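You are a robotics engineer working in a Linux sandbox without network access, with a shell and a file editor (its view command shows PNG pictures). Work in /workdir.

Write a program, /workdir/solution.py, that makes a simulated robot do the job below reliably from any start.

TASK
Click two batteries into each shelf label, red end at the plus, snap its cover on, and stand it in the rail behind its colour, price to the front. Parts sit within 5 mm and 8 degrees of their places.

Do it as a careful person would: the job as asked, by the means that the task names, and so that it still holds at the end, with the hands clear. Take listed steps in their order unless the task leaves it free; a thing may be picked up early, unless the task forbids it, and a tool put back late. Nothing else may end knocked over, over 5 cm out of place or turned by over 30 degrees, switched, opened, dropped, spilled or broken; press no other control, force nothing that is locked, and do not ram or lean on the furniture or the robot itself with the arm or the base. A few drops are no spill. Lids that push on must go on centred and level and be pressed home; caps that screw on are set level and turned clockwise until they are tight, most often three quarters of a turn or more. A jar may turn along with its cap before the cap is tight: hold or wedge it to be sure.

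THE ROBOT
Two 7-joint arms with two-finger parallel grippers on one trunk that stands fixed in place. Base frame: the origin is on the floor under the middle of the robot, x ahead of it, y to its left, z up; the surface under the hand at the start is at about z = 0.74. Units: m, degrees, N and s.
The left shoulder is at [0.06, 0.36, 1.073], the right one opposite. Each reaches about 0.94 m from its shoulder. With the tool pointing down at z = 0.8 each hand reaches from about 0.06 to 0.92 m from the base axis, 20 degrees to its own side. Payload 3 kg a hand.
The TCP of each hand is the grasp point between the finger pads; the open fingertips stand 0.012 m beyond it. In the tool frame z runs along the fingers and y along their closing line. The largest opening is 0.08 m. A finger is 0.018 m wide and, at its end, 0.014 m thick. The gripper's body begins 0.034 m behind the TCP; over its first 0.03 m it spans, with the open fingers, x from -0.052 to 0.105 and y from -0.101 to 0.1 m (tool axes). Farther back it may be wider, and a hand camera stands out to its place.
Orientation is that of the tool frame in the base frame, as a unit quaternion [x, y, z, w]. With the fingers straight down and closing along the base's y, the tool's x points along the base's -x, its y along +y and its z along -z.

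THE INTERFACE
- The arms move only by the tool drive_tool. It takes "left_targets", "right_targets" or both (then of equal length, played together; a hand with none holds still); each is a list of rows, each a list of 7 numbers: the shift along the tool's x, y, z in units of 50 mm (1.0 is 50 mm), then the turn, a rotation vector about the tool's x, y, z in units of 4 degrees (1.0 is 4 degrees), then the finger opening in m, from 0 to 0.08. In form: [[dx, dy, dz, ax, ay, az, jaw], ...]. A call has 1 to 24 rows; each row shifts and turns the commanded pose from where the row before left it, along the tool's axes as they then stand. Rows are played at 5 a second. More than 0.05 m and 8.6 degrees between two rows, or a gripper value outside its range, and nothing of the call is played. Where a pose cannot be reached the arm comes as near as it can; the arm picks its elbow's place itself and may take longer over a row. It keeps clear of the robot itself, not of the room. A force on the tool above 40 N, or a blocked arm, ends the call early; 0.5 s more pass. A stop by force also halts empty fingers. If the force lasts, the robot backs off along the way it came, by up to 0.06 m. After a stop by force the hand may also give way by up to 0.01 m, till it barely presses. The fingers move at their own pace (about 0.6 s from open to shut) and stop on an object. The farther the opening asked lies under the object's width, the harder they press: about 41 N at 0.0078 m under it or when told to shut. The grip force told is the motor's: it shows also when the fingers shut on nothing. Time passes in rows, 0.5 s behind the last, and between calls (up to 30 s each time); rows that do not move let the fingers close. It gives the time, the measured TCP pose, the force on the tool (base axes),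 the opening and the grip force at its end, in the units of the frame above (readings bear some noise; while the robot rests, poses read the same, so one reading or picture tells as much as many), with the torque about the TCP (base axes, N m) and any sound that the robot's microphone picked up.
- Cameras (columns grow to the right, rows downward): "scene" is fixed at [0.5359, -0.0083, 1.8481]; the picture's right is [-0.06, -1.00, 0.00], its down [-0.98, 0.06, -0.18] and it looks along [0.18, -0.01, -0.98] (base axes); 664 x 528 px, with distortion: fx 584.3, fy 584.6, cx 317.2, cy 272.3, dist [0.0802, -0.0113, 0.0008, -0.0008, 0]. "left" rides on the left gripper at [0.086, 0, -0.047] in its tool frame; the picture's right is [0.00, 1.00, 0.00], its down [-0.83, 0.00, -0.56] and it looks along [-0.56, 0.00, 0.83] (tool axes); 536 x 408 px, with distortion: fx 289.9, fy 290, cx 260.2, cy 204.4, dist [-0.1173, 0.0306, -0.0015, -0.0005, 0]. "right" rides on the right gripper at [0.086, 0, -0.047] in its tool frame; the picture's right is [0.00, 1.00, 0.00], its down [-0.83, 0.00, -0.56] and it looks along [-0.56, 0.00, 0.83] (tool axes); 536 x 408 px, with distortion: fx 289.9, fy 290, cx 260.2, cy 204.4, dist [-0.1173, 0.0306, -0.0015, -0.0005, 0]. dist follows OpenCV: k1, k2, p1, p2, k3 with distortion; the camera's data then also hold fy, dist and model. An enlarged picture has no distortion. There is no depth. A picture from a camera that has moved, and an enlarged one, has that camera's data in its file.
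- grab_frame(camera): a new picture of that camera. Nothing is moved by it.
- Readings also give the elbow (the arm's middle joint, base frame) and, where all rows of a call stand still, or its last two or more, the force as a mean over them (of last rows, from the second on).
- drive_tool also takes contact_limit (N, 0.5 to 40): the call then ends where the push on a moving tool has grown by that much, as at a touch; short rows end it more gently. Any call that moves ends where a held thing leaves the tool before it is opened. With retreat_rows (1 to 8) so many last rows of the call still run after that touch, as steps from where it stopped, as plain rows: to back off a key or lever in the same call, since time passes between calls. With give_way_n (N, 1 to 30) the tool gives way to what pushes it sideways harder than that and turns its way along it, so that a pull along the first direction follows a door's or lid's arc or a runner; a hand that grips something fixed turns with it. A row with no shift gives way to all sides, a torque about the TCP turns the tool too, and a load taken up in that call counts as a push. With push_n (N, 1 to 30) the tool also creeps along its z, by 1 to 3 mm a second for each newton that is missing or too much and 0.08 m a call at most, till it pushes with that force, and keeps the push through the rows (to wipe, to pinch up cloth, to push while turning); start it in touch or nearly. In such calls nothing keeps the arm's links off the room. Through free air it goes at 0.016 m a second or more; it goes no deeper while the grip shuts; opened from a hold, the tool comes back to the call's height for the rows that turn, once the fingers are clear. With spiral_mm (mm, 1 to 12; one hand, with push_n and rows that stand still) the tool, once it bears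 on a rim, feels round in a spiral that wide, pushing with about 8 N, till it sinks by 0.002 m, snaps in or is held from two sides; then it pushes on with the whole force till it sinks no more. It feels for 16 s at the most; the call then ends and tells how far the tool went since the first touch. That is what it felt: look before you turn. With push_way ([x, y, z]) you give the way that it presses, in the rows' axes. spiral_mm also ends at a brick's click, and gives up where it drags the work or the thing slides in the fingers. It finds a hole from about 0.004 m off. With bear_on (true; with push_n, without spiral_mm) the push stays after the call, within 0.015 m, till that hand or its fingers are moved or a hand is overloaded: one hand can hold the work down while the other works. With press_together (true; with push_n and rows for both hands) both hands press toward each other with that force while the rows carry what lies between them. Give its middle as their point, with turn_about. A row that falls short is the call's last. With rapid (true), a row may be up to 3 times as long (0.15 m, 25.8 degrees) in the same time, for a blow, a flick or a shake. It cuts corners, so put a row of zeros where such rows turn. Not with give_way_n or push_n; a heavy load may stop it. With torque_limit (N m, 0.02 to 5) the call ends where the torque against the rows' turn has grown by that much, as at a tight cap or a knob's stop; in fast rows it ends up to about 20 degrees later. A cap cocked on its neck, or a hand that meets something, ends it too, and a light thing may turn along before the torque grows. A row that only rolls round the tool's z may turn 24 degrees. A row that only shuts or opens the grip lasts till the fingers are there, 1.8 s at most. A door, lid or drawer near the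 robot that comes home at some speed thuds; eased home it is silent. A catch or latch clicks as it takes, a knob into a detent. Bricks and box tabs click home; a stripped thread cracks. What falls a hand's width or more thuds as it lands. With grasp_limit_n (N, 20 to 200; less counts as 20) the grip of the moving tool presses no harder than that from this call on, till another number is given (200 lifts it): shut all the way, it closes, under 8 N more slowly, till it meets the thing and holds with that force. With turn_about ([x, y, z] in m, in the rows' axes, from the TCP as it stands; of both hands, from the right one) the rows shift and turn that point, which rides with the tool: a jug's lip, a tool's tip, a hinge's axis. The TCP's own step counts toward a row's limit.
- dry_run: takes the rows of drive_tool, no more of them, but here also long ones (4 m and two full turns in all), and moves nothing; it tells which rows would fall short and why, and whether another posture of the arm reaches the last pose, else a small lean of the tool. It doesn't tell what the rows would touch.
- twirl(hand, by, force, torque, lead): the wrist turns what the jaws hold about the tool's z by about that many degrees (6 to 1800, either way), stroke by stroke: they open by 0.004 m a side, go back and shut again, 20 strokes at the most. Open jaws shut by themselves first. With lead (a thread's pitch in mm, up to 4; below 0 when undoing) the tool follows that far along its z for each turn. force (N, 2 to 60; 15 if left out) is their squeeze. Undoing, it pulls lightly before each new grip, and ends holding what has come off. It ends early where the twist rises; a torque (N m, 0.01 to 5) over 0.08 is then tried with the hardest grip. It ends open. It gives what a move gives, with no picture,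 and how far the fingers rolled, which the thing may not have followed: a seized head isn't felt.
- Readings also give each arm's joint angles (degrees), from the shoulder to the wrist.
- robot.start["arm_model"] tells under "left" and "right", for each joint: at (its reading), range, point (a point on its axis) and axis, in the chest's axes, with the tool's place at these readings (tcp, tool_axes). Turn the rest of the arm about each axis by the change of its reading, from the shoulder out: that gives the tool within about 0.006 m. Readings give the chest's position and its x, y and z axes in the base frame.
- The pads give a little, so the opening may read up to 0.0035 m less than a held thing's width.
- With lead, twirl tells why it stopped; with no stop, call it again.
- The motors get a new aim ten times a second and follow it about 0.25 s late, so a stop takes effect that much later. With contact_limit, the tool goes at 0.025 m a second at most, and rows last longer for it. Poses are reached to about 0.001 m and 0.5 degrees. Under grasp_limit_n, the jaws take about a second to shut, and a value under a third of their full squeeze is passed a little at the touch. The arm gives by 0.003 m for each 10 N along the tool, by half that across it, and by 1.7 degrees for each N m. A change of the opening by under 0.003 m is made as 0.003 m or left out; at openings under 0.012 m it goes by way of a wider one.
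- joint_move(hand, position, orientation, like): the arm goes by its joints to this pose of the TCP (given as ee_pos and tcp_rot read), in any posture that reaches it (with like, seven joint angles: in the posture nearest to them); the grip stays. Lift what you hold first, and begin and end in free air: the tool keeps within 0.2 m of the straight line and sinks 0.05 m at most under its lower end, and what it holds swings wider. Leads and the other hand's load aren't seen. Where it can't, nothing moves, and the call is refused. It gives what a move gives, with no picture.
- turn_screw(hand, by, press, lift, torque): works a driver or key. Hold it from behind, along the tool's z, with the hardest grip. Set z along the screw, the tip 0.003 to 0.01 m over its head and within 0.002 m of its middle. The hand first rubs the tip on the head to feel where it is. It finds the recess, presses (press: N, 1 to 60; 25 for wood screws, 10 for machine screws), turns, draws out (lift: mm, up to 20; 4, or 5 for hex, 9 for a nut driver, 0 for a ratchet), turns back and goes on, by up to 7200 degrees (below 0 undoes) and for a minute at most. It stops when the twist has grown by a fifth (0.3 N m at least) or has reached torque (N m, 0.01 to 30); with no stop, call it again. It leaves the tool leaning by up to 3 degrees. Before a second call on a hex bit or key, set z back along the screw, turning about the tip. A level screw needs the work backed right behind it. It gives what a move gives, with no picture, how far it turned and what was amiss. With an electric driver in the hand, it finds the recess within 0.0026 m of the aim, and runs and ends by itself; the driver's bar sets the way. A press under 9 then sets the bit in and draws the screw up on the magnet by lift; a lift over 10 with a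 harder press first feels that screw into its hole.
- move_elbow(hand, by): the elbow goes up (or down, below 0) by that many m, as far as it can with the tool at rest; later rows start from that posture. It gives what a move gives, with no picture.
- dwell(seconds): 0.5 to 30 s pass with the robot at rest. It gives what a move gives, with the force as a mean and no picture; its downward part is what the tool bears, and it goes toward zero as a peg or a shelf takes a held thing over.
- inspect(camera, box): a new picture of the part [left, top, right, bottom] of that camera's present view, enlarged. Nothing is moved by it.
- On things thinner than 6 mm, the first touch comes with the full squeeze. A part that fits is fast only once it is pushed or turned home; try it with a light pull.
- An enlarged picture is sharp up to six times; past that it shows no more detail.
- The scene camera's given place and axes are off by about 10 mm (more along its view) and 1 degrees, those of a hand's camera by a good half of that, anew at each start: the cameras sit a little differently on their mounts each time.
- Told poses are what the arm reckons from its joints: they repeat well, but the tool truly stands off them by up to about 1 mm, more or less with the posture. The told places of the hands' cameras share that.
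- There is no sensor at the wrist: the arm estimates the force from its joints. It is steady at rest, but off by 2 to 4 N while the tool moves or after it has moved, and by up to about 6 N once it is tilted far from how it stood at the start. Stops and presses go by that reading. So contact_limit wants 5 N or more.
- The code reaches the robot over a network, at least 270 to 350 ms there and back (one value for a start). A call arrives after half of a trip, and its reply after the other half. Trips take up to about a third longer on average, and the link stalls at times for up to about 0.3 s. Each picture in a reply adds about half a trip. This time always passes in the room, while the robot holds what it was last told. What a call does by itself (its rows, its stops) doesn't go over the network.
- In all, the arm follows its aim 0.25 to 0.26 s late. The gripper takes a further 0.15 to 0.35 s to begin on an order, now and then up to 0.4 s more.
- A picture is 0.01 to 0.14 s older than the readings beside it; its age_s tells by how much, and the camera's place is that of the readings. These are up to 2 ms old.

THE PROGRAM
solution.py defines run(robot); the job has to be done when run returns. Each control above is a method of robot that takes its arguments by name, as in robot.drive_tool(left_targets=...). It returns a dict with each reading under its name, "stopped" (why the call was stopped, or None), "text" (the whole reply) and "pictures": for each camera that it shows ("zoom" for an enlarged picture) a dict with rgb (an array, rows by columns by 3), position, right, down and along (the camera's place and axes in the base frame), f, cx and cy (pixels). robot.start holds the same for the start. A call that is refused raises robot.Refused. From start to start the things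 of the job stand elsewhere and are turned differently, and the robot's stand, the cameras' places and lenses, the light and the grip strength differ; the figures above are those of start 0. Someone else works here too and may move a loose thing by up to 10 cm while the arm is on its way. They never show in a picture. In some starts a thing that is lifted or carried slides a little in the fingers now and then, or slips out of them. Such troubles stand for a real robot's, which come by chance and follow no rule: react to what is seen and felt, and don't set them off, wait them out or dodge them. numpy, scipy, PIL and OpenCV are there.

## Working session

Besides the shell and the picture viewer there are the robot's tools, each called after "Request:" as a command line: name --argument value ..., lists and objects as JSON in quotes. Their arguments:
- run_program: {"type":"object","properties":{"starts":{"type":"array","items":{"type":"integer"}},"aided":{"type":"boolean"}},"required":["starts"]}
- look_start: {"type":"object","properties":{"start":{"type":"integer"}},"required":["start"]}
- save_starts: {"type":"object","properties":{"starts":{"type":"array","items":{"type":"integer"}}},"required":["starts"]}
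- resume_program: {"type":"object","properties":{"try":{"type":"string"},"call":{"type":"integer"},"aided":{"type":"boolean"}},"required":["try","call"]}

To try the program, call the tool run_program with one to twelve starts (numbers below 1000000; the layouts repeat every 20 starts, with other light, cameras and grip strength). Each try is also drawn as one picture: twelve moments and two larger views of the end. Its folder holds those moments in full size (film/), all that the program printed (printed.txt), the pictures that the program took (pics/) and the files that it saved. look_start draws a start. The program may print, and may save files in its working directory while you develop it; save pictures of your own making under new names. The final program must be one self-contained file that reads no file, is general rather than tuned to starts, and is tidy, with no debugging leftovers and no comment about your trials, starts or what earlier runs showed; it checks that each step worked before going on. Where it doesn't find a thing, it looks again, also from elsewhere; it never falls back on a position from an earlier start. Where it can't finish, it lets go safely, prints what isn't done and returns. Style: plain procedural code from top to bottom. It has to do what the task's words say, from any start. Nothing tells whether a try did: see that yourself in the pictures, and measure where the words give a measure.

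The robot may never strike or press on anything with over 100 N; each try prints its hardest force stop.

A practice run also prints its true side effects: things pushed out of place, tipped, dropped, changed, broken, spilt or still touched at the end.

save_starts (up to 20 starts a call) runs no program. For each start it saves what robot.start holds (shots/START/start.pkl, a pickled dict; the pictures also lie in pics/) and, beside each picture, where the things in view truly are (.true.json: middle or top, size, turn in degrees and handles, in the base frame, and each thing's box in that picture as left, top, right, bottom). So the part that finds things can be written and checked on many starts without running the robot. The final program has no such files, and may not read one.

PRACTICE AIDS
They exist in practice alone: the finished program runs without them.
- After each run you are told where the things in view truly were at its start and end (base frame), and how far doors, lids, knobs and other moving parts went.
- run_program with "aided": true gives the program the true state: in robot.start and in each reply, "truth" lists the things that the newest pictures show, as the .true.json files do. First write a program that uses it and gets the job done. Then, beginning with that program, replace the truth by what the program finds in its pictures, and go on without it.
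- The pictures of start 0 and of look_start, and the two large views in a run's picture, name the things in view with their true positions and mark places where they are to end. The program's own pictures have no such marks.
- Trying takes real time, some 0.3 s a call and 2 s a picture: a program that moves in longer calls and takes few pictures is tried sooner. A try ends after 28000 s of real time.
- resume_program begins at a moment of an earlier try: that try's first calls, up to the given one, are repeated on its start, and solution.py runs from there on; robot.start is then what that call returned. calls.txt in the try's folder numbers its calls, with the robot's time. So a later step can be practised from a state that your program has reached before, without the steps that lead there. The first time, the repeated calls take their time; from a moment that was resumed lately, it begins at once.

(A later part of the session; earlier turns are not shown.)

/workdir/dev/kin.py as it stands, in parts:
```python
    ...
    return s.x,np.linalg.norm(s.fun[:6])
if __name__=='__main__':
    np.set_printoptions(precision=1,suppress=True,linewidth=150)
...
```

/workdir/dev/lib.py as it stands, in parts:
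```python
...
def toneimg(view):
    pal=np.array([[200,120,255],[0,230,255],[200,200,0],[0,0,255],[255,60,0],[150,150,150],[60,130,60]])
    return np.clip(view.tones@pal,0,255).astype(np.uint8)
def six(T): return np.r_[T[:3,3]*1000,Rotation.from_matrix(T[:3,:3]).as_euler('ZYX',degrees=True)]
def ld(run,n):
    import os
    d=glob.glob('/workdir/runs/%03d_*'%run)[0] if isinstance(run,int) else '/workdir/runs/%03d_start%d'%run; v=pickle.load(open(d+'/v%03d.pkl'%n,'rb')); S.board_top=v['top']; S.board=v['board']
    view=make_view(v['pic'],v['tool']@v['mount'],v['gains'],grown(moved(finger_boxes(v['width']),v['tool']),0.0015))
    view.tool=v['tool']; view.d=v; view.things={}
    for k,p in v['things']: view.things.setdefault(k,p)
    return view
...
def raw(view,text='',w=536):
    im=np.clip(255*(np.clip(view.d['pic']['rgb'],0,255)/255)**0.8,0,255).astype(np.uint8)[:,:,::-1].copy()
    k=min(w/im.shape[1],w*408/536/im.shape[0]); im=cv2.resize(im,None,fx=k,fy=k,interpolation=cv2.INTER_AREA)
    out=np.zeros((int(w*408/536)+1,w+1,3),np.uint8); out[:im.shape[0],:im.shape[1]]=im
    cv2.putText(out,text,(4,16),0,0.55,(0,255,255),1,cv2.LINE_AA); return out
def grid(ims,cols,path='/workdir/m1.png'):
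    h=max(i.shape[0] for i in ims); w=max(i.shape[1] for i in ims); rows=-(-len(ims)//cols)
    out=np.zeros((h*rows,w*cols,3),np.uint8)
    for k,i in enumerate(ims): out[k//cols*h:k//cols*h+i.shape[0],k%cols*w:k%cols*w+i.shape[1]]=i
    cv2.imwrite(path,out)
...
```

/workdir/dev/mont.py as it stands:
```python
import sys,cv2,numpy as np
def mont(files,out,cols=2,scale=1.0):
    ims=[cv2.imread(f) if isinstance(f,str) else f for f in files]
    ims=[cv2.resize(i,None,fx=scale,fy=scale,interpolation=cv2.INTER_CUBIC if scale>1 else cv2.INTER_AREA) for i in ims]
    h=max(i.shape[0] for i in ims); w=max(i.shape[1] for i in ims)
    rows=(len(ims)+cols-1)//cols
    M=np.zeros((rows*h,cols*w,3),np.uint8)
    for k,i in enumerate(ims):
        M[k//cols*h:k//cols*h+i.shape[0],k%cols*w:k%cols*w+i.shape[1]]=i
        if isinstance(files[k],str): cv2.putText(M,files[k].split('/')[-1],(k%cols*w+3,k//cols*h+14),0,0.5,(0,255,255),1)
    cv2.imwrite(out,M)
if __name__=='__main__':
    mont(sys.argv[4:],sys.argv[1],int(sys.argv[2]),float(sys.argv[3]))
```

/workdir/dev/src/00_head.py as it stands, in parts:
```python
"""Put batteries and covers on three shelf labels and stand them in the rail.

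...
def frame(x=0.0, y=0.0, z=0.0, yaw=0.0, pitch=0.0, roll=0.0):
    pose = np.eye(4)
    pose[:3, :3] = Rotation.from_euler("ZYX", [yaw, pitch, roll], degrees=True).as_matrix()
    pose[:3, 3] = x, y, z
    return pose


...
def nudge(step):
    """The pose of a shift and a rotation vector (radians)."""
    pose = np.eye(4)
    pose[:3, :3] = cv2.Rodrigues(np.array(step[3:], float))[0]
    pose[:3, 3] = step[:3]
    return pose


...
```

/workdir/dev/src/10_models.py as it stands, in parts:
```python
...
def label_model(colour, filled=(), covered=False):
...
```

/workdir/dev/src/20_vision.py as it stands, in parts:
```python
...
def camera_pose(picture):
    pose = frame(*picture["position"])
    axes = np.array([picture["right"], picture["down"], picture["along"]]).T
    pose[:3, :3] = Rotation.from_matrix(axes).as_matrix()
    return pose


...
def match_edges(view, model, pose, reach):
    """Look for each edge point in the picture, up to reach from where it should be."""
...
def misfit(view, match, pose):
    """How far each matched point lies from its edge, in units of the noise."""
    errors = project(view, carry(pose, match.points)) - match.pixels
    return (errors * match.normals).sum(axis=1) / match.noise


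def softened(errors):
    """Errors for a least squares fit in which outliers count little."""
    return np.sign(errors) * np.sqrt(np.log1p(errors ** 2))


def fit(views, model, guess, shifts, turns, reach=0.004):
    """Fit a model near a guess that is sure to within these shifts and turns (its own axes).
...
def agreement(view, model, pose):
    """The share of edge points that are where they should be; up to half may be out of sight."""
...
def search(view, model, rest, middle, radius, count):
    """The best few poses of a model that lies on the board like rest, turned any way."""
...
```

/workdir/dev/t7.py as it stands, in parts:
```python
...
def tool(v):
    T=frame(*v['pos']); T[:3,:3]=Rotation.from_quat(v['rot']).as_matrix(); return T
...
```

View /workdir/m1.png

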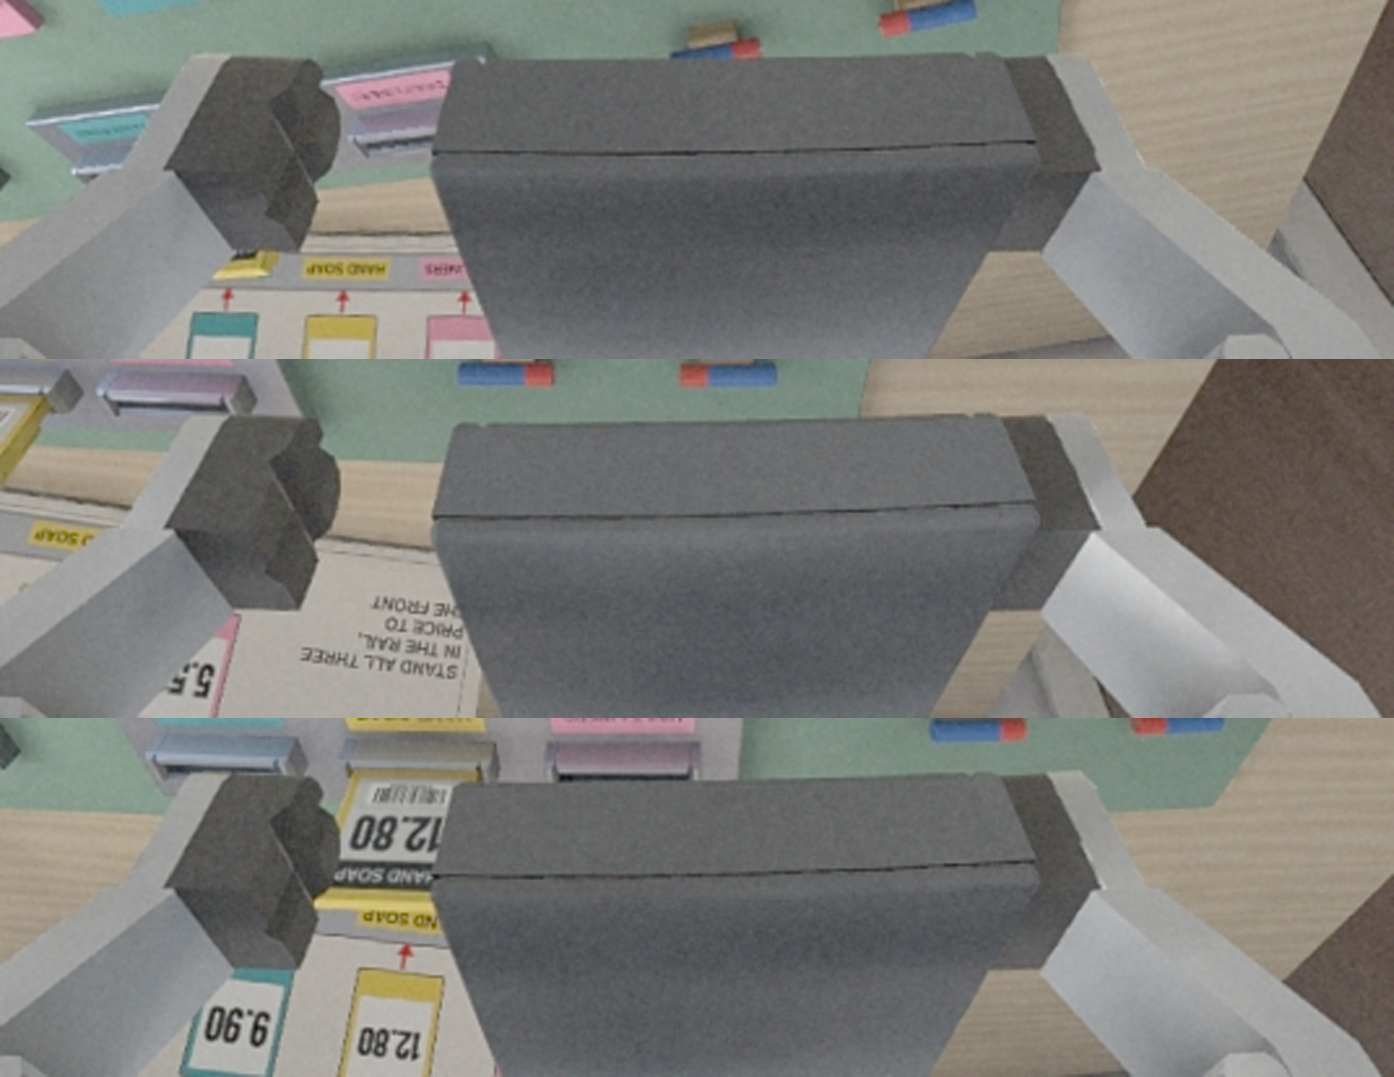

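```bash
cd /workdir; cut -c1-190 runs/012_start0/log.txt | grep -v ' look ' | grep -v -e inspect -e 'press z' -e 'snap' -e '^      ' -e '  way ' -e closed -e 'feel short -\?0' | cut -c1-170 | head -120
```

```text
[0 0s] == recover 
[0 0s] == survey 
[10 17s] scene 15
[20 44s] calibrated right [ 73.6  -0.4 -41.5  90.    0.3 -34.2] level 747.6 [0.55, 0.91, 0.91, 0.55, 0.54, 0.95, 0.51, 1.0, 0.54, 0.99, 0.48, 0.99, 0.58, 0.93, 0.47]
[20 44s] scene 15
[31 79s] calibrated left [ 90.4  -3.  -54.   89.2  -0.2 -34.7] level 747.9 [0.54, 0.91, 0.91, 0.55, 0.55, 0.94, 0.49, 0.98, 0.51, 0.94, 0.52, 0.98, 0.52, 0.98, 0.49]
[31 79s] scene board [[550.0, 890.0], [-535.0, 325.0]] 
[35 96s]   sight yellow label [699.5  26.3 747.7  -8.5   0.    0. ] err [-0.5  0.3  0.2] trueyaw 81.0 tilt 0 [0.83, 0.85]
[43 110s]   load yellow label change [ 0.2 -0.3 -0.3 -0.1 -0.5  0.1] [689.2 -10.  803.3  90.    0.7  -0. ] err [-0.8  1.1 -0.2] trueyaw 179.0 tilt 0 [0.83] w 0.0579
[49 119s] == add_battery yellow label
[53 123s]   sight battery [652.  160.5 760.9  90.9  -0.   -0. ] err [-1.   0.5 -0.1] trueyaw 90.0 tilt 11 [0.9, 0.86]
[61 136s]   load battery change [-1.5 -0.3  0.7 -0.1  1.   0.1] [ 716.5   -3.6  821.3 -179.7   -1.2   -0.2] err [ 0.5  0.4 -0.7] trueyaw -180.0 tilt 11 [0.83] w 0.009
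[61 136s]   sight yellow label [689.8  14.4 747.7  90.1  -0.   -0. ] err [-0.2  0.4  0.2] trueyaw 179.0 tilt 0 [0.98, 0.98]
[72 153s]   sight yellow label [688.2  14.9 747.7  90.   -0.   -0. ] err [-0.8  0.9  0.2] trueyaw 179.0 tilt 0 [0.95, 0.95]
[72 153s] == add_battery yellow label
[76 160s]   sight battery [732.2 161.2 760.9 -89.2   0.    0. ] err [-0.8  1.2 -0.1] trueyaw -90.0 tilt 11 [0.53, 0.96, 0.85, 0.53, 0.53]
[80 167s]   feel short 1.0 off [ 0.4  0.1 -1.  -0.4  0.3  0.2] F 1.2
[84 174s]   load battery change [-0.3 -0.4  0.7 -0.1  1.2  0.1] [ 661.8   17.7  820.9 -179.5    1.3    8.3] err [ 0.8  0.7 -0.1] trueyaw -180.0 tilt 20 [0.77] w 0.0088
[84 174s]   sight yellow label [688.3  14.9 747.7  90.    0.   -0. ] err [-0.7  0.9  0.2] trueyaw 179.0 tilt 0 [0.81, 0.8]
[95 191s]   sight yellow label [685.4  14.5 747.7  90.6  -0.    0. ] err [0.4 0.5 0.2] trueyaw 180.0 tilt 0 [0.91, 0.93]
[95 191s] == add_cover yellow label
[101 204s]   sight cover [ 644.8 -359.4  747.7   -0.5    0.     0. ] err [ 1.8  0.6 -0.3] trueyaw -90.0 tilt 0 [0.71, 0.71, 0.71, 0.71, 0.71]
[109 218s]   load cover change [ 1.4 -0.1  0.2  0.1  0.7 -0. ] [684.5  30.3 810.2  90.7   0.8  -0.3] err [0.4 0.4 0.2] trueyaw 1.0 tilt 1 [0.9] w 0.0583
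[109 218s]   sight yellow label [685.9  14.9 747.7  89.6  -0.    0. ] err [0.9 0.9 0.2] trueyaw 180.0 tilt 0 [0.92, 0.88]
[125 241s]   sight yellow label [682.6  12.9 747.7  89.8   0.   -0. ] err [-0.4 -0.1  0.2] trueyaw -180.0 tilt 0 [0.98, 1.0]
[125 241s] == hand_over yellow label
[130 251s]   sight yellow label [682.   13.1 747.7  90.9  -0.   -0. ] err [-1.   0.1  0.2] trueyaw -180.0 tilt 0 [0.83, 0.81]
[148 290s]   * joint_move [] None []
[148 290s] == stand_in_rail yellow label
[152 299s]   load yellow label change [ 0.1  0.   0.4  0.1  0.3 -0.3] [822.8 -98.7 824.6 135.   89.7 135.7] err [ 0.3  1.2 -0.4] trueyaw 89.0 tilt 90 [0.99] w 0.059
[152 299s]   sight yellow tag [802.  -98.4 760.2  -0.7   0.   -0. ] err [0.  1.3 0.2] trueyaw -90.0 tilt 0 [1.0, 1.0]
[160 309s]   sight yellow tag [802.1 -98.4 760.2  -0.5   0.    0. ] err [0.1 1.4 0.2] trueyaw -90.0 tilt 0 [1.0, 1.0]
[160 309s]   stands [826.  -98.5 798.1 174.5  86.  174.6] err [ 0.4  1.5 -0.4] trueyaw 90.0 tilt 93 rel [-0.4  0.1  1.8  0.3  4.  -0.4] [0.82]
[164 315s]   sight teal label [686.4 -99.  747.7  -0.5   0.    0. ] err [0.4 1.  0.2] trueyaw 90.0 tilt 0 [0.98, 0.98]
[172 328s]   load teal label change [-0.5 -0.1 -0.5  0.2  0.3 -0.2] [650.8 -39.9 803.8  89.8   0.2   0.4] err [-0.1  0.1  0.3] trueyaw -180.0 tilt 0 [1.0] w 0.0581
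[178 337s] == add_battery teal label
[180 344s]   * joint_move [] None []
[184 350s]   sight battery [652.2 261.5 760.9 -89.2   0.   -0. ] err [-0.8  1.5 -0.1] trueyaw -90.0 tilt 11 [0.93, 0.86]
[192 364s]   load battery change [-1.7 -0.3  0.5 -0.1  0.5  0.1] [622.3 -84.1 820.7 179.7   0.6  -0.1] err [-0.7 -0.1 -0.3] trueyaw 180.0 tilt 11 [0.83] w 0.009
[192 364s]   sight teal label [649.5 -65.  747.7  90.7   0.    0. ] err [-0.5  0.   0.2] trueyaw -180.0 tilt 0 [0.98, 0.97]
[203 380s]   sight teal label [652.2 -65.7 747.7  90.8   0.    0. ] err [-0.8  0.3  0.2] trueyaw -180.0 tilt 0 [0.91, 0.97]
[203 380s] == add_battery teal label
[207 386s]   sight battery [732.2 260.3 760.9  90.8  -0.    0. ] err [-0.8  0.3 -0.1] trueyaw 90.0 tilt 11 [0.95, 0.86]
[215 400s]   load battery change [-1.1 -0.3  0.7 -0.1  0.9  0.1] [ 678.   -63.2  819.4 -179.7   -0.5    8. ] err [ 1.   0.8 -0.6] trueyaw -179.0 tilt 18 [0.89] w 0.009
[215 400s]   sight teal label [652.8 -65.6 747.7  90.2   0.    0. ] err [-0.2  0.4  0.2] trueyaw -180.0 tilt 0 [0.96, 0.97]
[226 416s]   sight teal label [653.  -65.7 747.7  91.   -0.    0. ] err [-0.   0.3  0.2] trueyaw -180.0 tilt 0 [0.94, 0.92]
[226 416s] == add_cover teal label
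[231 426s]   sight cover [ 733.3 -460.   747.7   -0.6   -0.     0. ] err [ 0.3 -0.  -0.3] trueyaw -90.0 tilt 0 [0.92, 0.8]
[239 441s]   load cover change [-0.2 -0.1  0.1 -0.   0.9  0.1] [651.8 -48.6 813.1  91.    0.9   0.1] err [-0.2 -0.5  0.1] trueyaw 1.0 tilt 0 [0.83] w 0.0583
[239 441s]   sight teal label [653.8 -65.6 747.7  90.9  -0.   -0. ] err [0.8 0.4 0.2] trueyaw -180.0 tilt 0 [0.9, 0.86]
[254 462s]   sight teal label [650.  -67.1 747.7  90.8  -0.    0. ] err [0.  0.9 0.2] trueyaw -179.0 tilt 0 [0.97, 0.97]
[254 462s] == hand_over teal label
[259 473s]   sight teal label [649.9 -66.6 747.7  91.9   0.   -0. ] err [-0.1  1.4  0.2] trueyaw -179.0 tilt 0 [0.92, 0.92]
[263 479s]   feel short 1.1 off [-0.9 -0.4 -1.1 -0.  -0.1  0.4] F 1.6
[277 509s]   * joint_move [] None []
[277 509s] == stand_in_rail teal label
[281 517s]   load teal label change [-0.3 -0.1  1.   0.1  0.5 -0.1] [ 822.8 -195.   824.4  163.3   89.1  163.9] err [ 0.3  0.9 -0.7] trueyaw 89.0 tilt 90 [0.95] w 0.059
[281 517s]   sight teal tag [ 802.  -194.   760.2   -0.7    0.    -0. ] err [1.1 0.7 0.2] trueyaw -90.0 tilt 0 [1.0, 1.0]
[289 527s]   sight teal tag [ 801.7 -193.6  760.2   -0.6   -0.     0. ] err [0.7 1.1 0.2] trueyaw -90.0 tilt 0 [1.0, 1.0]
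[289 527s]   stands [ 825.5 -194.3  798.4  174.8   86.   175.2] err [-0.   0.7 -0.1] trueyaw 90.0 tilt 93 rel [-0.7 -0.4  1.8  0.3  3.9 -0.2] [0.84]
[293 534s]   sight pink label [ 698.4 -200.2  747.7   63.2    0.     0. ] err [-0.6  0.8  0.2] trueyaw 154.0 tilt 0 [0.92, 0.92]
[301 546s]   load pink label change [-0.2 -0.1 -0.9  0.  -0.1 -0.1] [650.2 -59.9 803.3  90.   -0.2  -0.3] err [ 0.1  0.1 -0.2] trueyaw -179.0 tilt 1 [0.99] w 0.0581
[307 555s] == add_battery pink label
[312 566s]   sight battery [812.3 261.4 760.9 -89.2   0.    0. ] err [-0.7  1.4 -0.1] trueyaw -90.0 tilt 11 [0.52, 0.96, 0.85, 0.54, 0.52]
[320 580s]   load battery change [-1.9 -0.3  0.2 -0.1  0.4  0.1] [ 622.4 -103.   821.4 -179.8    0.1    0.1] err [-1.6  1.  -1.6] trueyaw -180.0 tilt 12 [0.8] w 0.009
[320 580s]   sight pink label [648.6 -84.9 747.7  90.6   0.   -0. ] err [-0.4  0.1  0.2] trueyaw -180.0 tilt 0 [0.94, 0.93]
[331 598s]   sight pink label [649.5 -84.4 747.7  90.7   0.    0. ] err [-0.5  0.6  0.2] trueyaw -180.0 tilt 0 [0.92, 0.93]
[331 598s] == add_battery pink label
[335 604s]   sight battery [812.2 160.4 760.9  90.8  -0.   -0. ] err [-0.8  0.4 -0.1] trueyaw 90.0 tilt 11 [0.45, 0.9, 0.79, 0.51, 0.5]
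[343 618s]   load battery change [-1.8 -0.3  0.5 -0.1  0.7  0. ] [ 676.3  -83.1  822.2 -179.4   -0.6    8.2] err [ 1.3 -0.1 -0.8] trueyaw -179.0 tilt 19 [0.83] w 0.009
[343 618s]   sight pink label [649.4 -84.9 747.7  90.6   0.    0. ] err [-0.6  0.1  0.2] trueyaw -180.0 tilt 0 [0.94, 0.94]
[354 634s]   sight pink label [649.2 -84.  747.7  91.3  -0.    0. ] err [0.2 0.  0.2] trueyaw -180.0 tilt 0 [0.95, 0.91]
[354 634s] == add_cover pink label
[359 646s]   sight cover [ 825.8 -376.7  747.7  -44.9   -0.    -0. ] err [-0.2  0.3 -0.3] trueyaw 46.0 tilt 0 [0.84, 0.86]
[367 662s]   load cover change [-0.5 -0.   0.1  0.1  1.3 -0.1] [675.2 -91.3 813.9 -88.8   0.4  -1.4] err [ 0.4  0.7 -0.1] trueyaw 2.0 tilt 1 [0.54] w 0.0532
[367 662s]   sight pink label [649.8 -83.7 747.7  89.9   0.    0. ] err [0.8 0.3 0.2] trueyaw -180.0 tilt 0 [0.9, 0.89]
[382 684s]   sight pink label [647.1 -84.4 747.7  89.9  -0.    0. ] err [0.1 0.6 0.2] trueyaw -179.0 tilt 0 [0.97, 0.97]
[382 684s] == hand_over pink label
[387 694s]   sight pink label [646.3 -83.7 747.7  91.1   0.   -0. ] err [-0.7  1.3  0.2] trueyaw -179.0 tilt 0 [0.94, 0.94]
[396 713s] !! SETBACK the pink label is not in the left hand as it should be [0.94, 0.94, 0.59]
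[396 713s] == recover 
[404 726s] == survey 
[406 733s]   * joint_move [] None []
[412 746s]   * joint_move [] None []
[416 752s] scene board [[565.0, 900.0], [-525.0, 330.0]] 
[416 752s] == hand_over pink label
[421 765s]   sight pink label [645.5 -84.8 747.7  92.1   0.   -0. ] err [-0.5  1.2  0.2] trueyaw -178.0 tilt 0 [0.88, 0.88]
[430 783s] !! SETBACK the pink label is not in the left hand as it should be [0.88, 0.88, 0.53]
[430 783s] == recover 
[437 796s] == survey 
[447 816s] scene board [[565.0, 900.0], [-525.0, 330.0]] 
[447 816s] == hand_over pink label
[452 828s]   sight pink label [644.8 -84.2 747.7  92.9  -0.    0. ] err [-0.2  0.8  0.2] trueyaw -178.0 tilt 0 [0.88, 0.89]
[461 846s] !! SETBACK the pink label is not in the left hand as it should be [0.88, 0.89, 0.57]
[461 846s] == recover 
[468 858s] == survey 
[478 879s] scene board [[565.0, 900.0], [-525.0, 330.0]] 
[482 889s]   sight pink label [644.9 -84.7 747.7  92.7  -0.   -0. ] err [-0.1  0.3  0.2] trueyaw -177.0 tilt 0 [0.98, 0.91]
[482 889s] !! SETBACK no hand can take the pink label [0.98, 0.91]
[484 894s]   * joint_move [] None []
```

```bash
cd /workdir; for s in 10 8; do echo ---- $s; cut -c1-190 runs/012_start$s/log.txt | grep -v -e inspect -e 'press z' -e 'snap' -e '^      ' -e '  way ' -e closed -e 'feel short -\?0' | grep -B2 -A1 -e SETBACK -e calibrated | cut -c1-170 | head -50; done
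```

```text
---- 10
[18 39s] look 8 right q [  1.  29.  16. 118. -12.  43. -72.]
[20 45s] look 9 right q [ 28.  29. -12. 119.   9.  43.  74.]
[20 45s] calibrated right [ 84.1  -2.3 -46.2  89.6  -0.4 -34.8] level 748.6 [0.46, 0.9, 0.75, 0.52, 0.37, 0.98, 0.56, 1.0, 0.59, 0.99, 0.51, 1.0, 0.54, 0.98, 0.48]
[20 45s] scene 15
--
[30 74s] look 13 left q [ 42.  37.  -6. 107.   6.  35.  76.]
[33 82s] look 14 left q [ 14.  40.  24. 106. -25.  38. -64.]
[33 82s] calibrated left [ 84.5  -0.5 -54.7  90.9   1.7 -33.4] level 748.8 [0.39, 0.9, 0.75, 0.52, 0.37, 0.87, 0.49, 0.97, 0.51, 0.95, 0.5, 0.9, 0.49, 0.95, 0.53]
[33 82s] scene board [[460.0, 800.0], [-525.0, 315.0]] 
--
[127 246s] look 30 left q [ -2.  40.  40. 113. -40.  41. -23.]
[129 248s] look 31 left q [ -1.  45.  39. 105. -39.  44. -28.]
[129 248s] !! SETBACK the yellow label is not where it was [0.63, 0.6, 0.64, 0.62, 0.43, 0.38]
[129 248s] == recover 
--
[217 401s]   * drive_tool ['left_targets'] stopped in row 4 (left hand): the force on the tool changed by as much as was asked; the commanded pose now lies on the row's l
[217 401s]   feel short 17.1 off [ -0.2   0.2 -17.1   0.2   0.    0. ] F 2.5
[217 401s] !! SETBACK the cover cannot be set down [0.91, 0.92]
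[217 401s] == recover 
--
[237 445s] look 54 left q [ 36.  31.   2. 116.  -2.  33. -50.]
[239 448s] look 55 left q [ 33.  35.   2. 108.  -2.  37. -52.]
[239 448s] !! SETBACK the yellow label is not where it was [0.67, 0.63, 0.67, 0.63, 0.42, 0.45]
[239 448s] == recover 
--
[252 482s] look 60 left q [ 17.  33.  21. 116. -20.  35. -39.]
[254 484s] look 61 left q [ 16.  38.  20. 107. -20.  39. -41.]
[254 484s] !! SETBACK the yellow label is not where it was [0.55, 0.58, 0.55, 0.57, 0.35, 0.4]
---- 8
[18 41s] look 8 right q [  6.  24.  15. 130. -10.  42. -73.]
[21 49s] look 9 right q [ 34.  23. -11. 130.   6.  41.  76.]
[21 49s] calibrated right [ 85.6  -2.4 -53.   91.7   1.  -34.4] level 748.3 [0.91, 0.79, 0.94, 0.55, 0.52, 0.99, 0.57, 1.0, 0.59, 0.99, 0.52, 1.0, 0.5, 0.97, 0.52]
[21 49s] scene 14
--
[31 78s] look 13 left q [ 35.  28.   0. 119.   0.  43.  80.]
[33 84s] look 14 left q [  7.  32.  29. 118. -22.  45. -66.]
[33 84s] calibrated left [ 81.4  -3.5 -44.5  92.    0.6 -34.5] level 748.6 [0.91, 0.78, 0.94, 0.54, 0.52, 0.98, 0.54, 1.0, 0.54, 0.98, 0.58, 0.99, 0.53, 0.99, 0.63]
[33 84s] scene board [[360.0, 700.0], [-525.0, 330.0]] 
[35 97s] look 15 left q [ 11.  25.  28. 132. -25.  28. -52.]
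[37 99s] look 16 left q [ 11.  30.  27. 124. -25.  32. -54.]
[37 99s] !! SETBACK the yellow label is not where it was [0.57, 0.54, 0.57, 0.54, 0.41, 0.35]
[37 99s] == recover 
--
[50 136s] look 21 left q [ 23.  22.  17. 134. -14.  26. -60.]
[52 138s] look 22 left q [ 22.  27.  16. 124. -14.  30. -62.]
[52 138s] !! SETBACK the yellow label is not where it was [0.54, 0.57, 0.65, 0.53, 0.45, 0.32]
[52 138s] == recover 
--
[65 176s] look 27 left q [ 32.  22.   8. 133.  -7.  26. -65.]
[67 178s] look 28 left q [ 31.  27.   8. 124.  -7.  29. -67.]
[67 178s] !! SETBACK the yellow label is not where it was [0.56, 0.54, 0.63, 0.54, 0.42, 0.34]
[67 178s] == recover 
--
[173 374s] look 48 left q [ 30.  20.  11. 137. -10.  24. -71.]
[175 376s] look 49 left q [ 30.  24.  11. 129. -10.  28. -72.]
[175 376s] !! SETBACK the yellow label is not where it was [0.61, 0.57, 0.61, 0.57, 0.38, 0.38]
```

```bash
cd /workdir/dev; grep -B1 'SETBACK the pink' ../runs/012_start0/log.txt | head -2; python3 -c "
exec(open('lib.py').read())
ims=[]
for run,n in (((12,8),15),((12,8),16),((12,10),31),((12,10),14)):
    v=ld(run,n); print(v.d['gains'])
    ims.append(raw(v,str(run)+str(n),370))
for run,n in (((12,8),15),((12,8),16),((12,10),31),((12,10),14)):
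    v=ld(run,n); t=toneimg(v); k=min(370/t.shape[1],282/t.shape[0]); ims.append(cv2.resize(t,None,fx=k,fy=k))
grid(ims,4)"
```

```text
[396 713s] look 74 right q [  31.   31.  -28.  112.   86.   77. -138.]
[396 713s] !! SETBACK the pink label is not in the left hand as it should be [0.94, 0.94, 0.59]
[0.99 1.   1.05]
[0.99 1.   1.05]
[1.03 1.   0.99]
[1.03 1.   0.99]
```

View /workdir/m1.png

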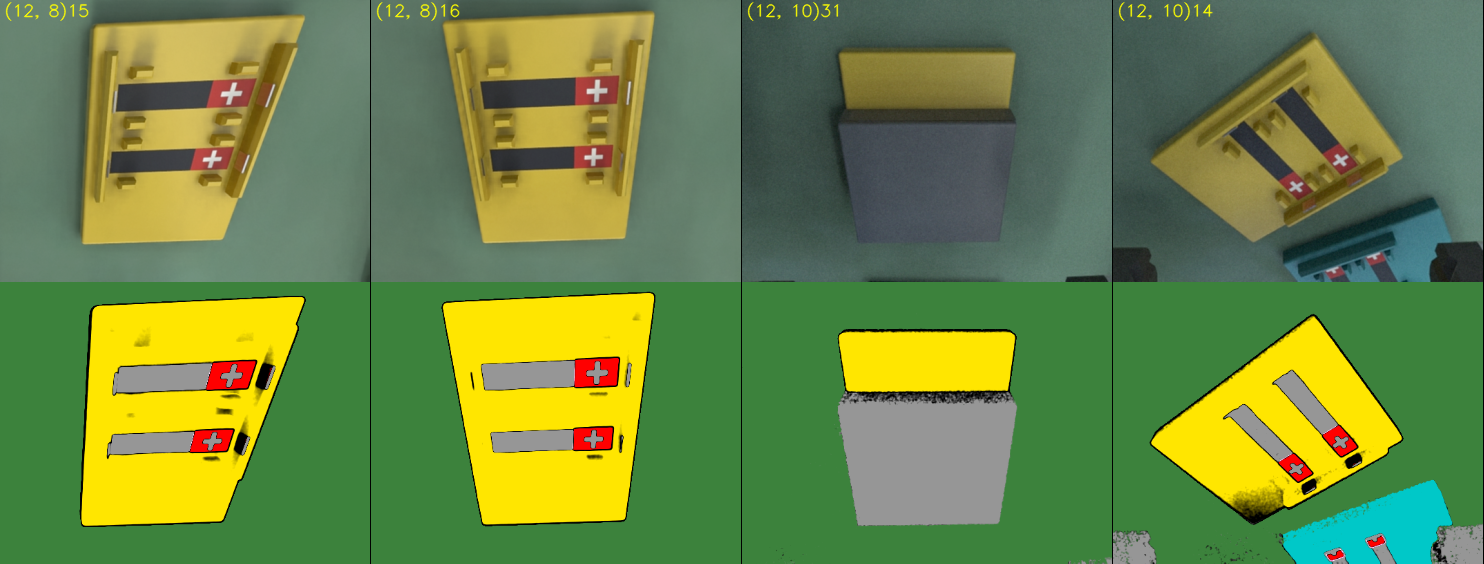

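```bash
cd /workdir/dev; cat > t11.py <<'E'
exec(open('lib.py').read())
def cal(items,mount,verbose=True):
    # items: (view, name, model)
    names=sorted({k for _,k,_ in items}); poses={}; ms=[]
    for v,k,m in items:
        v.camera=v.tool@mount
        g=v.things[k.split('#')[0]]
        p,s=max((fit([v],m,gs,(0.01,)*3,(2,2,8)) for gs in search(v,m,frame(),g[:3,3],0.03,2)),key=lambda f:f[1])
        poses[k]=p; ms.append(match_edges(v,m,p,0.001)); v.own=inv(v.camera)@p; v.share=s
    def errors(st):
        off=[st[:3]/0.02,st[3:6]/0.05]
        for (v,k,m),mt in zip(items,ms):
            i=names.index(k); v.camera=v.tool@mount@nudge(st[:6])
            off.append(softened(misfit(v,mt,poses[k]@nudge(st[6+6*i:12+6*i]))[mt.found]))
        return np.concatenate(off)
    st=least_squares(errors,np.zeros(6+6*len(names)),x_scale=0.001).x; errors(st)
    M=mount@nudge(st[:6]); print('mount',six(M))
    for i,k in enumerate(names): poses[k]=poses[k]@nudge(st[6+6*i:12+6*i]); print('  ',k,six(poses[k]))
    if verbose:
        for v,k,m in items: print('     ',k,six(inv(poses[k])@v.camera@v.own),round(v.share,2),round(agreement(v,m,poses[k]),2),'tool',six(v.tool).round())
    return M
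if __name__=='__main__':
    r=(12,8)
    v=ld(r,10); print([(k,six(p)) for k,p in v.d['things'] if 'label' in k]); print([(t['centre'],t['yaw']) for t in v.d['truth'] if t['name']=='shelf label'])
    M0=ld(r,10).d['mount']; print(six(M0))
    Y=label_model('yellow')
    cal([(ld(r,n),'yellow label',Y) for n in (10,11,12,13,14)],M0)
    cal([(ld(r,n),'yellow label',Y) for n in (10,11,12,13,14,15,16,21,22,27,28)],M0)
E
python3 t11.py
```

```text
[('pink label', array([ 487.48, -183.63,  748.27, -178.69,   -0.  ,    0.  ])), ('yellow label', array([ 502.29,   48.69,  748.27, -108.95,    0.  ,   -0.  ])), ('teal label', array([488.68, -99.93, 748.27,  -1.59,   0.  ,  -0.  ]))]
[([0.487, -0.182, 0.755], -87.0), ([0.505, 0.046, 0.755], -20.0), ([0.486, -0.1, 0.755], 90.0)]
[ 86.01  -0.28 -47.57  90.05  -0.07 -34.19]
mount [ 81.42  -3.52 -44.46  92.01   0.62 -34.55]
   yellow label [ 506.18   45.23  748.63 -111.03   -0.38    0.04]
      yellow label [ 0.09 -0.07 -0.52 -0.11 -0.73 -0.35] 0.98 0.98 tool [524.  32. 915. 144. -10. 180.]
      yellow label [ 0.08 -0.02 -0.15  0.11 -0.59 -0.41] 1.0 1.0 tool [ 534.   26.  824.  145.  -27. -180.]
      yellow label [-0.33  0.12  0.35  0.02  0.52  0.18] 0.98 0.98 tool [492.  57. 838. 144.   8. 180.]
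      yellow label [ 0.28 -0.01  0.25  0.08  0.1  -0.49] 0.99 0.99 tool [ 511.   42.  816. -135.   -2.  170.]
      yellow label [-0.24 -0.07  0.39 -0.    0.22  0.49] 0.99 0.99 tool [ 511.   42.  817.   65.   -2. -171.]
mount [ 81.44  -5.58 -44.7   90.43   0.52 -34.62]
   yellow label [ 506.3    45.17  749.08 -109.47   -0.4     0.17]
      yellow label [ 0.12 -0.05 -0.66 -0.09 -0.58 -0.36] 0.98 0.98 tool [524.  32. 915. 144. -10. 180.]
      yellow label [ 0.03  0.02 -0.3  -0.    0.04 -0.32] 1.0 1.0 tool [ 534.   26.  824.  145.  -27. -180.]
      yellow label [-0.43  0.03  0.24  0.01  0.2   0.04] 0.98 0.99 tool [492.  57. 838. 144.   8. 180.]
      yellow label [ 0.15 -0.05  0.14  0.06  0.4  -0.44] 0.99 0.99 tool [ 511.   42.  816. -135.   -2.  170.]
      yellow label [-0.38 -0.11  0.26  0.01  0.43  0.32] 0.99 0.99 tool [ 511.   42.  817.   65.   -2. -171.]
      yellow label [ 0.03  0.53 -0.28 -0.07 -0.54 -0.81] 0.98 0.94 tool [ 450.   18.  818.   69.   -0. -180.]
      yellow label [-0.19 -0.72 -0.08  0.14 -0.24  0.23] 0.99 0.83 tool [ 492.    3.  818.   69.   -0. -180.]
      yellow label [ 0.06  0.71 -0.12 -0.17 -0.46 -1.08] 0.98 0.84 tool [ 447.   21.  818.   69.    0. -180.]
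      yellow label [ 0.26 -0.16 -0.37  0.09 -0.27  0.34] 0.99 0.99 tool [ 491.    3.  818.   69.    0. -180.]
      yellow label [ 0.18  0.69 -0.16 -0.14 -0.4  -0.86] 0.99 0.84 tool [ 452.   20.  816.   69.   -0. -180.]
      yellow label [ 0.2  -0.47 -0.3   0.08 -0.27  0.22] 1.0 0.97 tool [494.   2. 818.  69.   0. 180.]
```

```bash
cd /workdir/dev; python3 - <<'E'
exec(open('lib.py').read())
r=(12,8)
M0=ld(r,10).d['mount']
for n in (1,2,10,11,12,13,14,15,16,21,22,27,28):
    v=ld(r,n); p=v.d['pic']; print(n,six(camera_pose(p)@inv(M0))-six(v.tool), {k:(round(p[k],2) if isinstance(p[k],float) else p[k]) for k in p if k not in('rgb','position','right','down','along')}, p['rgb'].shape)
E
```

```text
1 [   0.31    0.08    0.11 -359.88   -0.11    0.02] {'f': 289.9, 'cx': 260.2, 'cy': 204.4, 'fy': 290.0, 'dist': array([-0.12,  0.03, -0.  , -0.  ,  0.  ]), 'model': 'radial', 'age_s': 0.03} (408, 536, 3)
2 [ 0.32  0.33 -0.03  0.06  0.01  0.02] {'f': 289.9, 'cx': 260.2, 'cy': 204.4, 'fy': 290.0, 'dist': array([-0.12,  0.03, -0.  , -0.  ,  0.  ]), 'model': 'radial', 'age_s': 0.03} (408, 536, 3)
10 [0.6  0.07 0.2  0.14 0.08 0.01] {'f': 692.6, 'cx': 268.2, 'cy': 363.3, 'age_s': 0.02} (408, 536, 3)
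11 [ 0.25 -0.2   0.33 -0.01  0.08  0.01] {'f': 550.0, 'cx': 265.0, 'cy': 220.6, 'age_s': 0.02} (408, 536, 3)
12 [ 0.32 -0.43 -0.06  0.07 -0.01  0.11] {'f': 644.9, 'cx': 284.9, 'cy': 239.7, 'age_s': 0.03} (408, 536, 3)
13 [-0.03 -0.19  0.06  0.13 -0.07  0.02] {'f': 499.4, 'cx': 281.1, 'cy': 195.0, 'age_s': 0.02} (408, 536, 3)
14 [ 0.22 -1.06  0.2   0.11  0.16 -0.06] {'f': 563.0, 'cx': 282.6, 'cy': 190.0, 'age_s': 0.02} (408, 536, 3)
15 [  0.42  -1.14   0.15   0.06   0.11 359.95] {'f': 444.4, 'cx': 53.4, 'cy': 349.7, 'age_s': 0.03} (408, 536, 3)
16 [  0.59  -1.13   0.14   0.04   0.1  359.97] {'f': 454.0, 'cx': 251.4, 'cy': 344.5, 'age_s': 0.02} (408, 536, 3)
21 [ 0.28 -1.1   0.15  0.06  0.05  0.02] {'f': 441.8, 'cx': 56.3, 'cy': 348.1, 'age_s': 0.01} (408, 536, 3)
22 [ 0.4  -0.9   0.52  0.07  0.04  0.01] {'f': 458.0, 'cx': 255.6, 'cy': 347.2, 'age_s': 0.03} (408, 536, 3)
27 [ 0.11 -0.81  0.51  0.09  0.13 -0.06] {'f': 436.5, 'cx': 62.1, 'cy': 343.8, 'age_s': 0.02} (408, 536, 3)
28 [ 0.8  -1.09  0.31  0.1   0.06 -0.07] {'f': 459.8, 'cx': 255.5, 'cy': 348.5, 'age_s': 0.04} (408, 536, 3)
```

```bash
cd /workdir/dev; python3 - <<'E'
exec(open('t11.py').read().split("if __name__")[0])
import os
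for r in ((12,8),(12,13),(12,0),(12,10)):
  vs=[pickle.load(open(f,'rb')) for f in sorted(glob.glob('/workdir/runs/%03d_start%d/v*.pkl'%r))]
  for h in ('left','right'):
    A=np.array([six(inv(v['tool'])@camera_pose(v['pic'])) for v in vs if v['hand']==h]); print(r,h,len(A),A.mean(0),A.std(0))
r=(12,8); M0=ld(r,10).d['mount']; Y=label_model('yellow')
def L(n):
    v=ld(r,n); v.tool=camera_pose(v.d['pic'])@inv(M0); return v
cal([(L(n),'yellow label',Y) for n in (10,11,12,13,14)],M0)
cal([(L(n),'yellow label',Y) for n in (10,11,12,13,14,15,16,21,22,27,28)],M0)
E
```

```text
(12, 8) left 32 [ 85.56  -0.05 -47.72  89.97  -0.05 -34.22] [0.35 0.39 0.14 0.04 0.06 0.07]
(12, 8) right 17 [ 85.22  -0.81 -47.17  89.97  -0.04 -34.18] [0.49 0.44 0.2  0.05 0.04 0.06]
(12, 13) left 39 [ 85.52   0.09 -47.72  89.99   0.01 -34.23] [0.28 0.37 0.19 0.04 0.06 0.05]
(12, 13) right 42 [ 84.95  -0.28 -47.11  89.98  -0.02 -34.24] [0.46 0.49 0.24 0.09 0.05 0.05]
(12, 0) left 50 [ 86.1   -0.08 -47.71  89.9   -0.05 -34.24] [0.38 0.47 0.22 0.12 0.08 0.1 ]
(12, 0) right 44 [ 86.48   0.64 -47.14  89.95  -0.02 -34.17] [0.68 0.58 0.22 0.06 0.09 0.06]
(12, 10) left 41 [ 85.49  -0.25 -47.81  90.12  -0.04 -34.19] [0.41 0.42 0.2  0.05 0.07 0.08]
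(12, 10) right 20 [ 85.26  -0.89 -47.1   90.11   0.03 -34.14] [0.81 0.44 0.26 0.04 0.05 0.06]
mount [ 81.55  -6.08 -44.67  90.04   0.26 -34.6 ]
   yellow label [ 506.23   44.53  749.13 -108.96   -0.29    0.15]
      yellow label [ 0.11  0.1  -0.58 -0.04 -0.88 -0.37] 0.98 0.98 tool [524.  32. 915. 145. -10. 180.]
      yellow label [-0.05 -0.06 -0.06 -0.05 -0.15 -0.26] 1.0 1.0 tool [ 535.   25.  824.  145.  -27. -180.]
      yellow label [-0.17 -0.04  0.02 -0.1  -0.31 -0.08] 0.98 1.0 tool [493.  56. 838. 145.   8. 180.]
      yellow label [ 0.12  0.13  0.02  0.08  0.15 -0.19] 0.99 0.99 tool [ 511.   41.  817. -135.   -2.  170.]
      yellow label [-0.14 -0.08  0.37 -0.    0.27  0.15] 0.99 0.99 tool [ 512.   41.  817.   65.   -2. -171.]
mount [ 81.61  -5.59 -44.68  90.41   0.26 -34.61]
   yellow label [ 506.2    44.45  749.17 -109.31   -0.49    0.15]
      yellow label [ 0.12  0.09 -0.59 -0.06 -0.74 -0.38] 0.98 0.98 tool [524.  32. 915. 145. -10. 180.]
      yellow label [-0.06 -0.06 -0.07 -0.04 -0.11 -0.3 ] 1.0 1.0 tool [ 535.   25.  824.  145.  -27. -180.]
      yellow label [-0.18 -0.07  0.01 -0.12 -0.05 -0.06] 0.98 0.99 tool [493.  56. 838. 145.   8. 180.]
      yellow label [ 0.1   0.16  0.    0.06  0.31 -0.2 ] 0.99 0.99 tool [ 511.   41.  817. -135.   -2.  170.]
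      yellow label [-0.19 -0.12  0.36 -0.02  0.4   0.13] 0.99 0.99 tool [ 512.   41.  817.   65.   -2. -171.]
      yellow label [ 0.13  0.66 -0.51 -0.15 -0.54 -0.99] 0.98 0.88 tool [451.  17. 818.  69.  -0. 180.]
      yellow label [-0.11 -0.44 -0.14  0.04 -0.24  0.03] 0.99 0.99 tool [493.   2. 818.  69.  -0. 180.]
      yellow label [ 0.1   0.63 -0.38 -0.25 -0.41 -1.33] 0.98 0.87 tool [ 448.   20.  818.   69.    0. -180.]
      yellow label [ 0.11 -0.2  -0.01  0.02 -0.2   0.1 ] 0.99 0.99 tool [ 492.    2.  818.   69.    0. -180.]
      yellow label [ 0.07  0.43 -0.03 -0.19 -0.42 -1.03] 0.99 0.96 tool [ 452.   19.  817.   69.    0. -180.]
      yellow label [ 0.13  0.02 -0.17  0.03 -0.22  0.05] 1.0 1.0 tool [495.   1. 818.  69.   0. 180.]
```

```bash
cd /workdir; cp solution.py dev/sol_012.py; cat dev/src/*.py > solution.py; cat >> solution.py <<'E'


def run(robot):
    np.set_printoptions(precision=2, suppress=True, linewidth=200)
    def show(tag, r):
        print(tag, 't', r['time'], 'stopped', r.get('stopped'), [l for l in r['text'].split('\n') if 'heard' in l])
        for h in ('left', 'right'):
            print('   ', h, r[h + '_ee_pos'], r[h + '_tcp_rot'], 'F', r[h + '_wrist_force'], 'T', r[h + '_ft_torque'], 'w', r[h + '_gripper_width'], r[h + '_grip_force'])
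    def pic(tag):
        for h in ('left', 'right'):
            p = robot.grab_frame(camera=h)['pictures'][h]
            cv2.imwrite(f'x_{tag}_{h}.png', p['rgb'][:, :, ::-1]); print('    cam', h, p['position'])
    show('start', robot.start)
    show('dwell', robot.dwell(seconds=0.5))
    pic('a')
    show('open', robot.drive_tool(left_targets=[[0, 0, 0, 0, 0, 0, 0.075]]))
    show('dwell', robot.dwell(seconds=0.5))
    pic('b')
    for k in range(3):
        show('back', robot.drive_tool(left_targets=[[0, 0, -0.1, 0, 0, 0, 0.075]]))
    pic('c')
    show('back', robot.drive_tool(left_targets=[[0, 0, -0.4, 0, 0, 0, 0.075]] * 3 + [[0, 0, 0, 0, 0, 0, 0.075]] * 2))
    pic('d')
    show('dwell', robot.dwell(seconds=0.5))
    print(robot.grab_frame(camera='left')['pictures']['left']['position'])
    show('dwell', robot.dwell(seconds=2))
    print(robot.grab_frame(camera='left')['pictures']['left']['position'])
E
```

```text
(no output)
```

Request:
resume_program --try "012_start13" --call 159 --aided true

```text
start 13: the program ran to its end; ended at 319 s after 19 calls; force stops 0; side effects: el yellow is still touched; picture: runs/013_start13/film.png
truly, at the start (base frame, m): shelf label middle [0.536, -0.21, 0.755], turned 90.0 degrees; shelf label middle [0.536, 0.01, 0.755], turned 90.0 degrees; shelf label middle [0.536, -0.1, 0.755], turned 90.0 degrees; battery middle [0.663, 0.26, 0.761], turned -90.0 degrees; battery middle [0.663, 0.16, 0.761], turned 90.0 degrees; battery cover middle [0.673, -0.36, 0.755], turned -90.0 degrees; battery middle [0.583, 0.26, 0.761], turned 90.0 degrees; battery middle [0.583, 0.16, 0.761], turned -90.0 degrees; battery cover middle [0.567, -0.467, 0.755], turned -173.0 degrees; battery middle [0.503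, 0.26, 0.761], turned -90.0 degrees; battery middle [0.503, 0.16, 0.761], turned 90.0 degrees; battery cover middle [0.493, -0.36, 0.755], turned -90.0 degrees; green kit board middle [0.583, -0.1, 0.749], turned -90.0 degrees; label rail middle [0.678, -0.1, 0.761], turned -90.0 degrees; shelf label leaflet middle [0.921, -0.101, 0.873], turned -100.0 degrees
truly, at the end (base frame, m): shelf label middle [0.536, -0.21, 0.755], turned 90.0 degrees; shelf label middle [0.524, 0.023, 0.871], turned 178.0 degrees; shelf label middle [0.536, -0.1, 0.755], turned 90.0 degrees; battery middle [0.663, 0.26, 0.761], turned -90.0 degrees; battery middle [0.663, 0.16, 0.761], turned 90.0 degrees; battery cover middle [0.673, -0.36, 0.755], turned -90.0 degrees; battery middle [0.583, 0.16, 0.761], turned -91.0 degrees; battery cover middle [0.567, -0.467, 0.755], turned -173.0 degrees; battery middle [0.524, 0.029, 0.873], turned 178.0 degrees; battery middle [0.524, 0.016, 0.89], turned 179.0 degrees; battery cover middle [0.559, 0.209, 0.764], turned -12.0 degrees; green kit board middle [0.583, -0.1, 0.749], turned -90.0 degrees; label rail middle [0.678, -0.1, 0.761], turned -90.0 degrees; shelf label leaflet middle [0.921, -0.101, 0.873], turned -100.0 degrees
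275, 0.279] F [0.8, 0.7, -2.2] T [0.2, 0.37, 0.7] w 0.0592 31.0
    cam left [0.52 0.12 0.83]
    cam right [ 0.52 -0.09  0.87]
open t 304.3 stopped None []
    left [0.5201, 0.0286, 0.8731] [0.63, 0.622, -0.328, 0.329] F [-10.5, -1.9, 2.4] T [0.22, -0.16, 0.23] w 0.0736 0.1
    right [0.5262, 0.0035, 0.8948] [-0.643, 0.658, 0.273, 0.281] F [9.7, 0.8, -2.5] T [0.13, 0.36, 0.36] w 0.0588 30.6
dwell t 305.6 stopped None []
    left [0.5201, 0.0286, 0.8732] [0.63, 0.622, -0.328, 0.329] F [-10.4, -2.0, 2.6] T [0.24, -0.14, 0.25] w 0.0736 0.0
    right [0.5261, 0.0035, 0.8948] [-0.643, 0.658, 0.272, 0.281] F [9.7, 0.8, -2.6] T [0.12, 0.34, 0.35] w 0.0588 30.5
    cam left [0.52 0.12 0.83]
    cam right [ 0.53 -0.09  0.87]
back t 307.6 stopped None []
    left [0.5195, 0.031, 0.875] [0.63, 0.623, -0.329, 0.327] F [-9.9, -4.9, -0.2] T [0.48, -0.21, 0.07] w 0.0736 0.1
    right [0.5257, 0.0053, 0.8965] [-0.645, 0.655, 0.273, 0.283] F [8.9, 3.3, -1.1] T [0.47, 0.31, 0.43] w 0.0588 30.8
back t 308.6 stopped None []
    left [0.5187, 0.0333, 0.8765] [0.632, 0.622, -0.33, 0.324] F [-10.9, -6.5, -2.6] T [0.44, -0.19, 0.09] w 0.074 0.1
    right [0.5251, 0.0074, 0.8976] [-0.647, 0.653, 0.274, 0.284] F [8.3, 6.3, 0.8] T [0.44, 0.22, 0.45] w 0.0588 31.4
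back t 309.6 stopped None ['heard: pop']
    left [0.5185, 0.0364, 0.8791] [0.633, 0.622, -0.33, 0.322] F [-7.0, -11.8, -4.1] T [0.67, 0.02, -0.11] w 0.074 0.1
    right [0.5252, 0.0085, 0.8986] [-0.647, 0.652, 0.274, 0.285] F [8.3, 9.6, 3.1] T [0.56, 0.24, 0.59] w 0.0592 30.9
    cam left [0.52 0.13 0.84]
    cam right [ 0.52 -0.09  0.87]
back t 312.4 stopped None []
    left [0.5233, 0.0912, 0.9162] [0.627, 0.625, -0.328, 0.329] F [-4.0, -1.6, 0.6] T [0.11, -0.1, 0.18] w 0.0747 0.0
    right [0.5232, 0.0055, 0.8948] [-0.647, 0.654, 0.273, 0.283] F [3.5, 1.2, -2.6] T [0.05, 0.47, 0.61] w 0.0592 31.4
    cam left [0.52 0.18 0.87]
    cam right [ 0.52 -0.09  0.87]
dwell t 314.7 stopped None []
    left [0.5233, 0.0912, 0.9163] [0.627, 0.625, -0.328, 0.329] F [-4.0, -1.6, 0.6] T [0.11, -0.11, 0.18] w 0.0747 0.1
    right [0.5233, 0.0052, 0.8948] [-0.647, 0.654, 0.273, 0.283] F [3.4, 1.2, -2.6] T [0.04, 0.46, 0.61] w 0.0592 30.9
[0.52 0.18 0.87]
dwell t 318.0 stopped None []
    left [0.5233, 0.0912, 0.9163] [0.627, 0.625, -0.328, 0.329] F [-4.1, -1.5, 0.6] T [0.12, -0.11, 0.19] w 0.0747 0.1
    right [0.5233, 0.0052, 0.8948] [-0.647, 0.654, 0.273, 0.283] F [3.5, 1.2, -2.7] T [0.05, 0.47, 0.61] w 0.0592 31.2
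[0.52 0.18 0.87]
```

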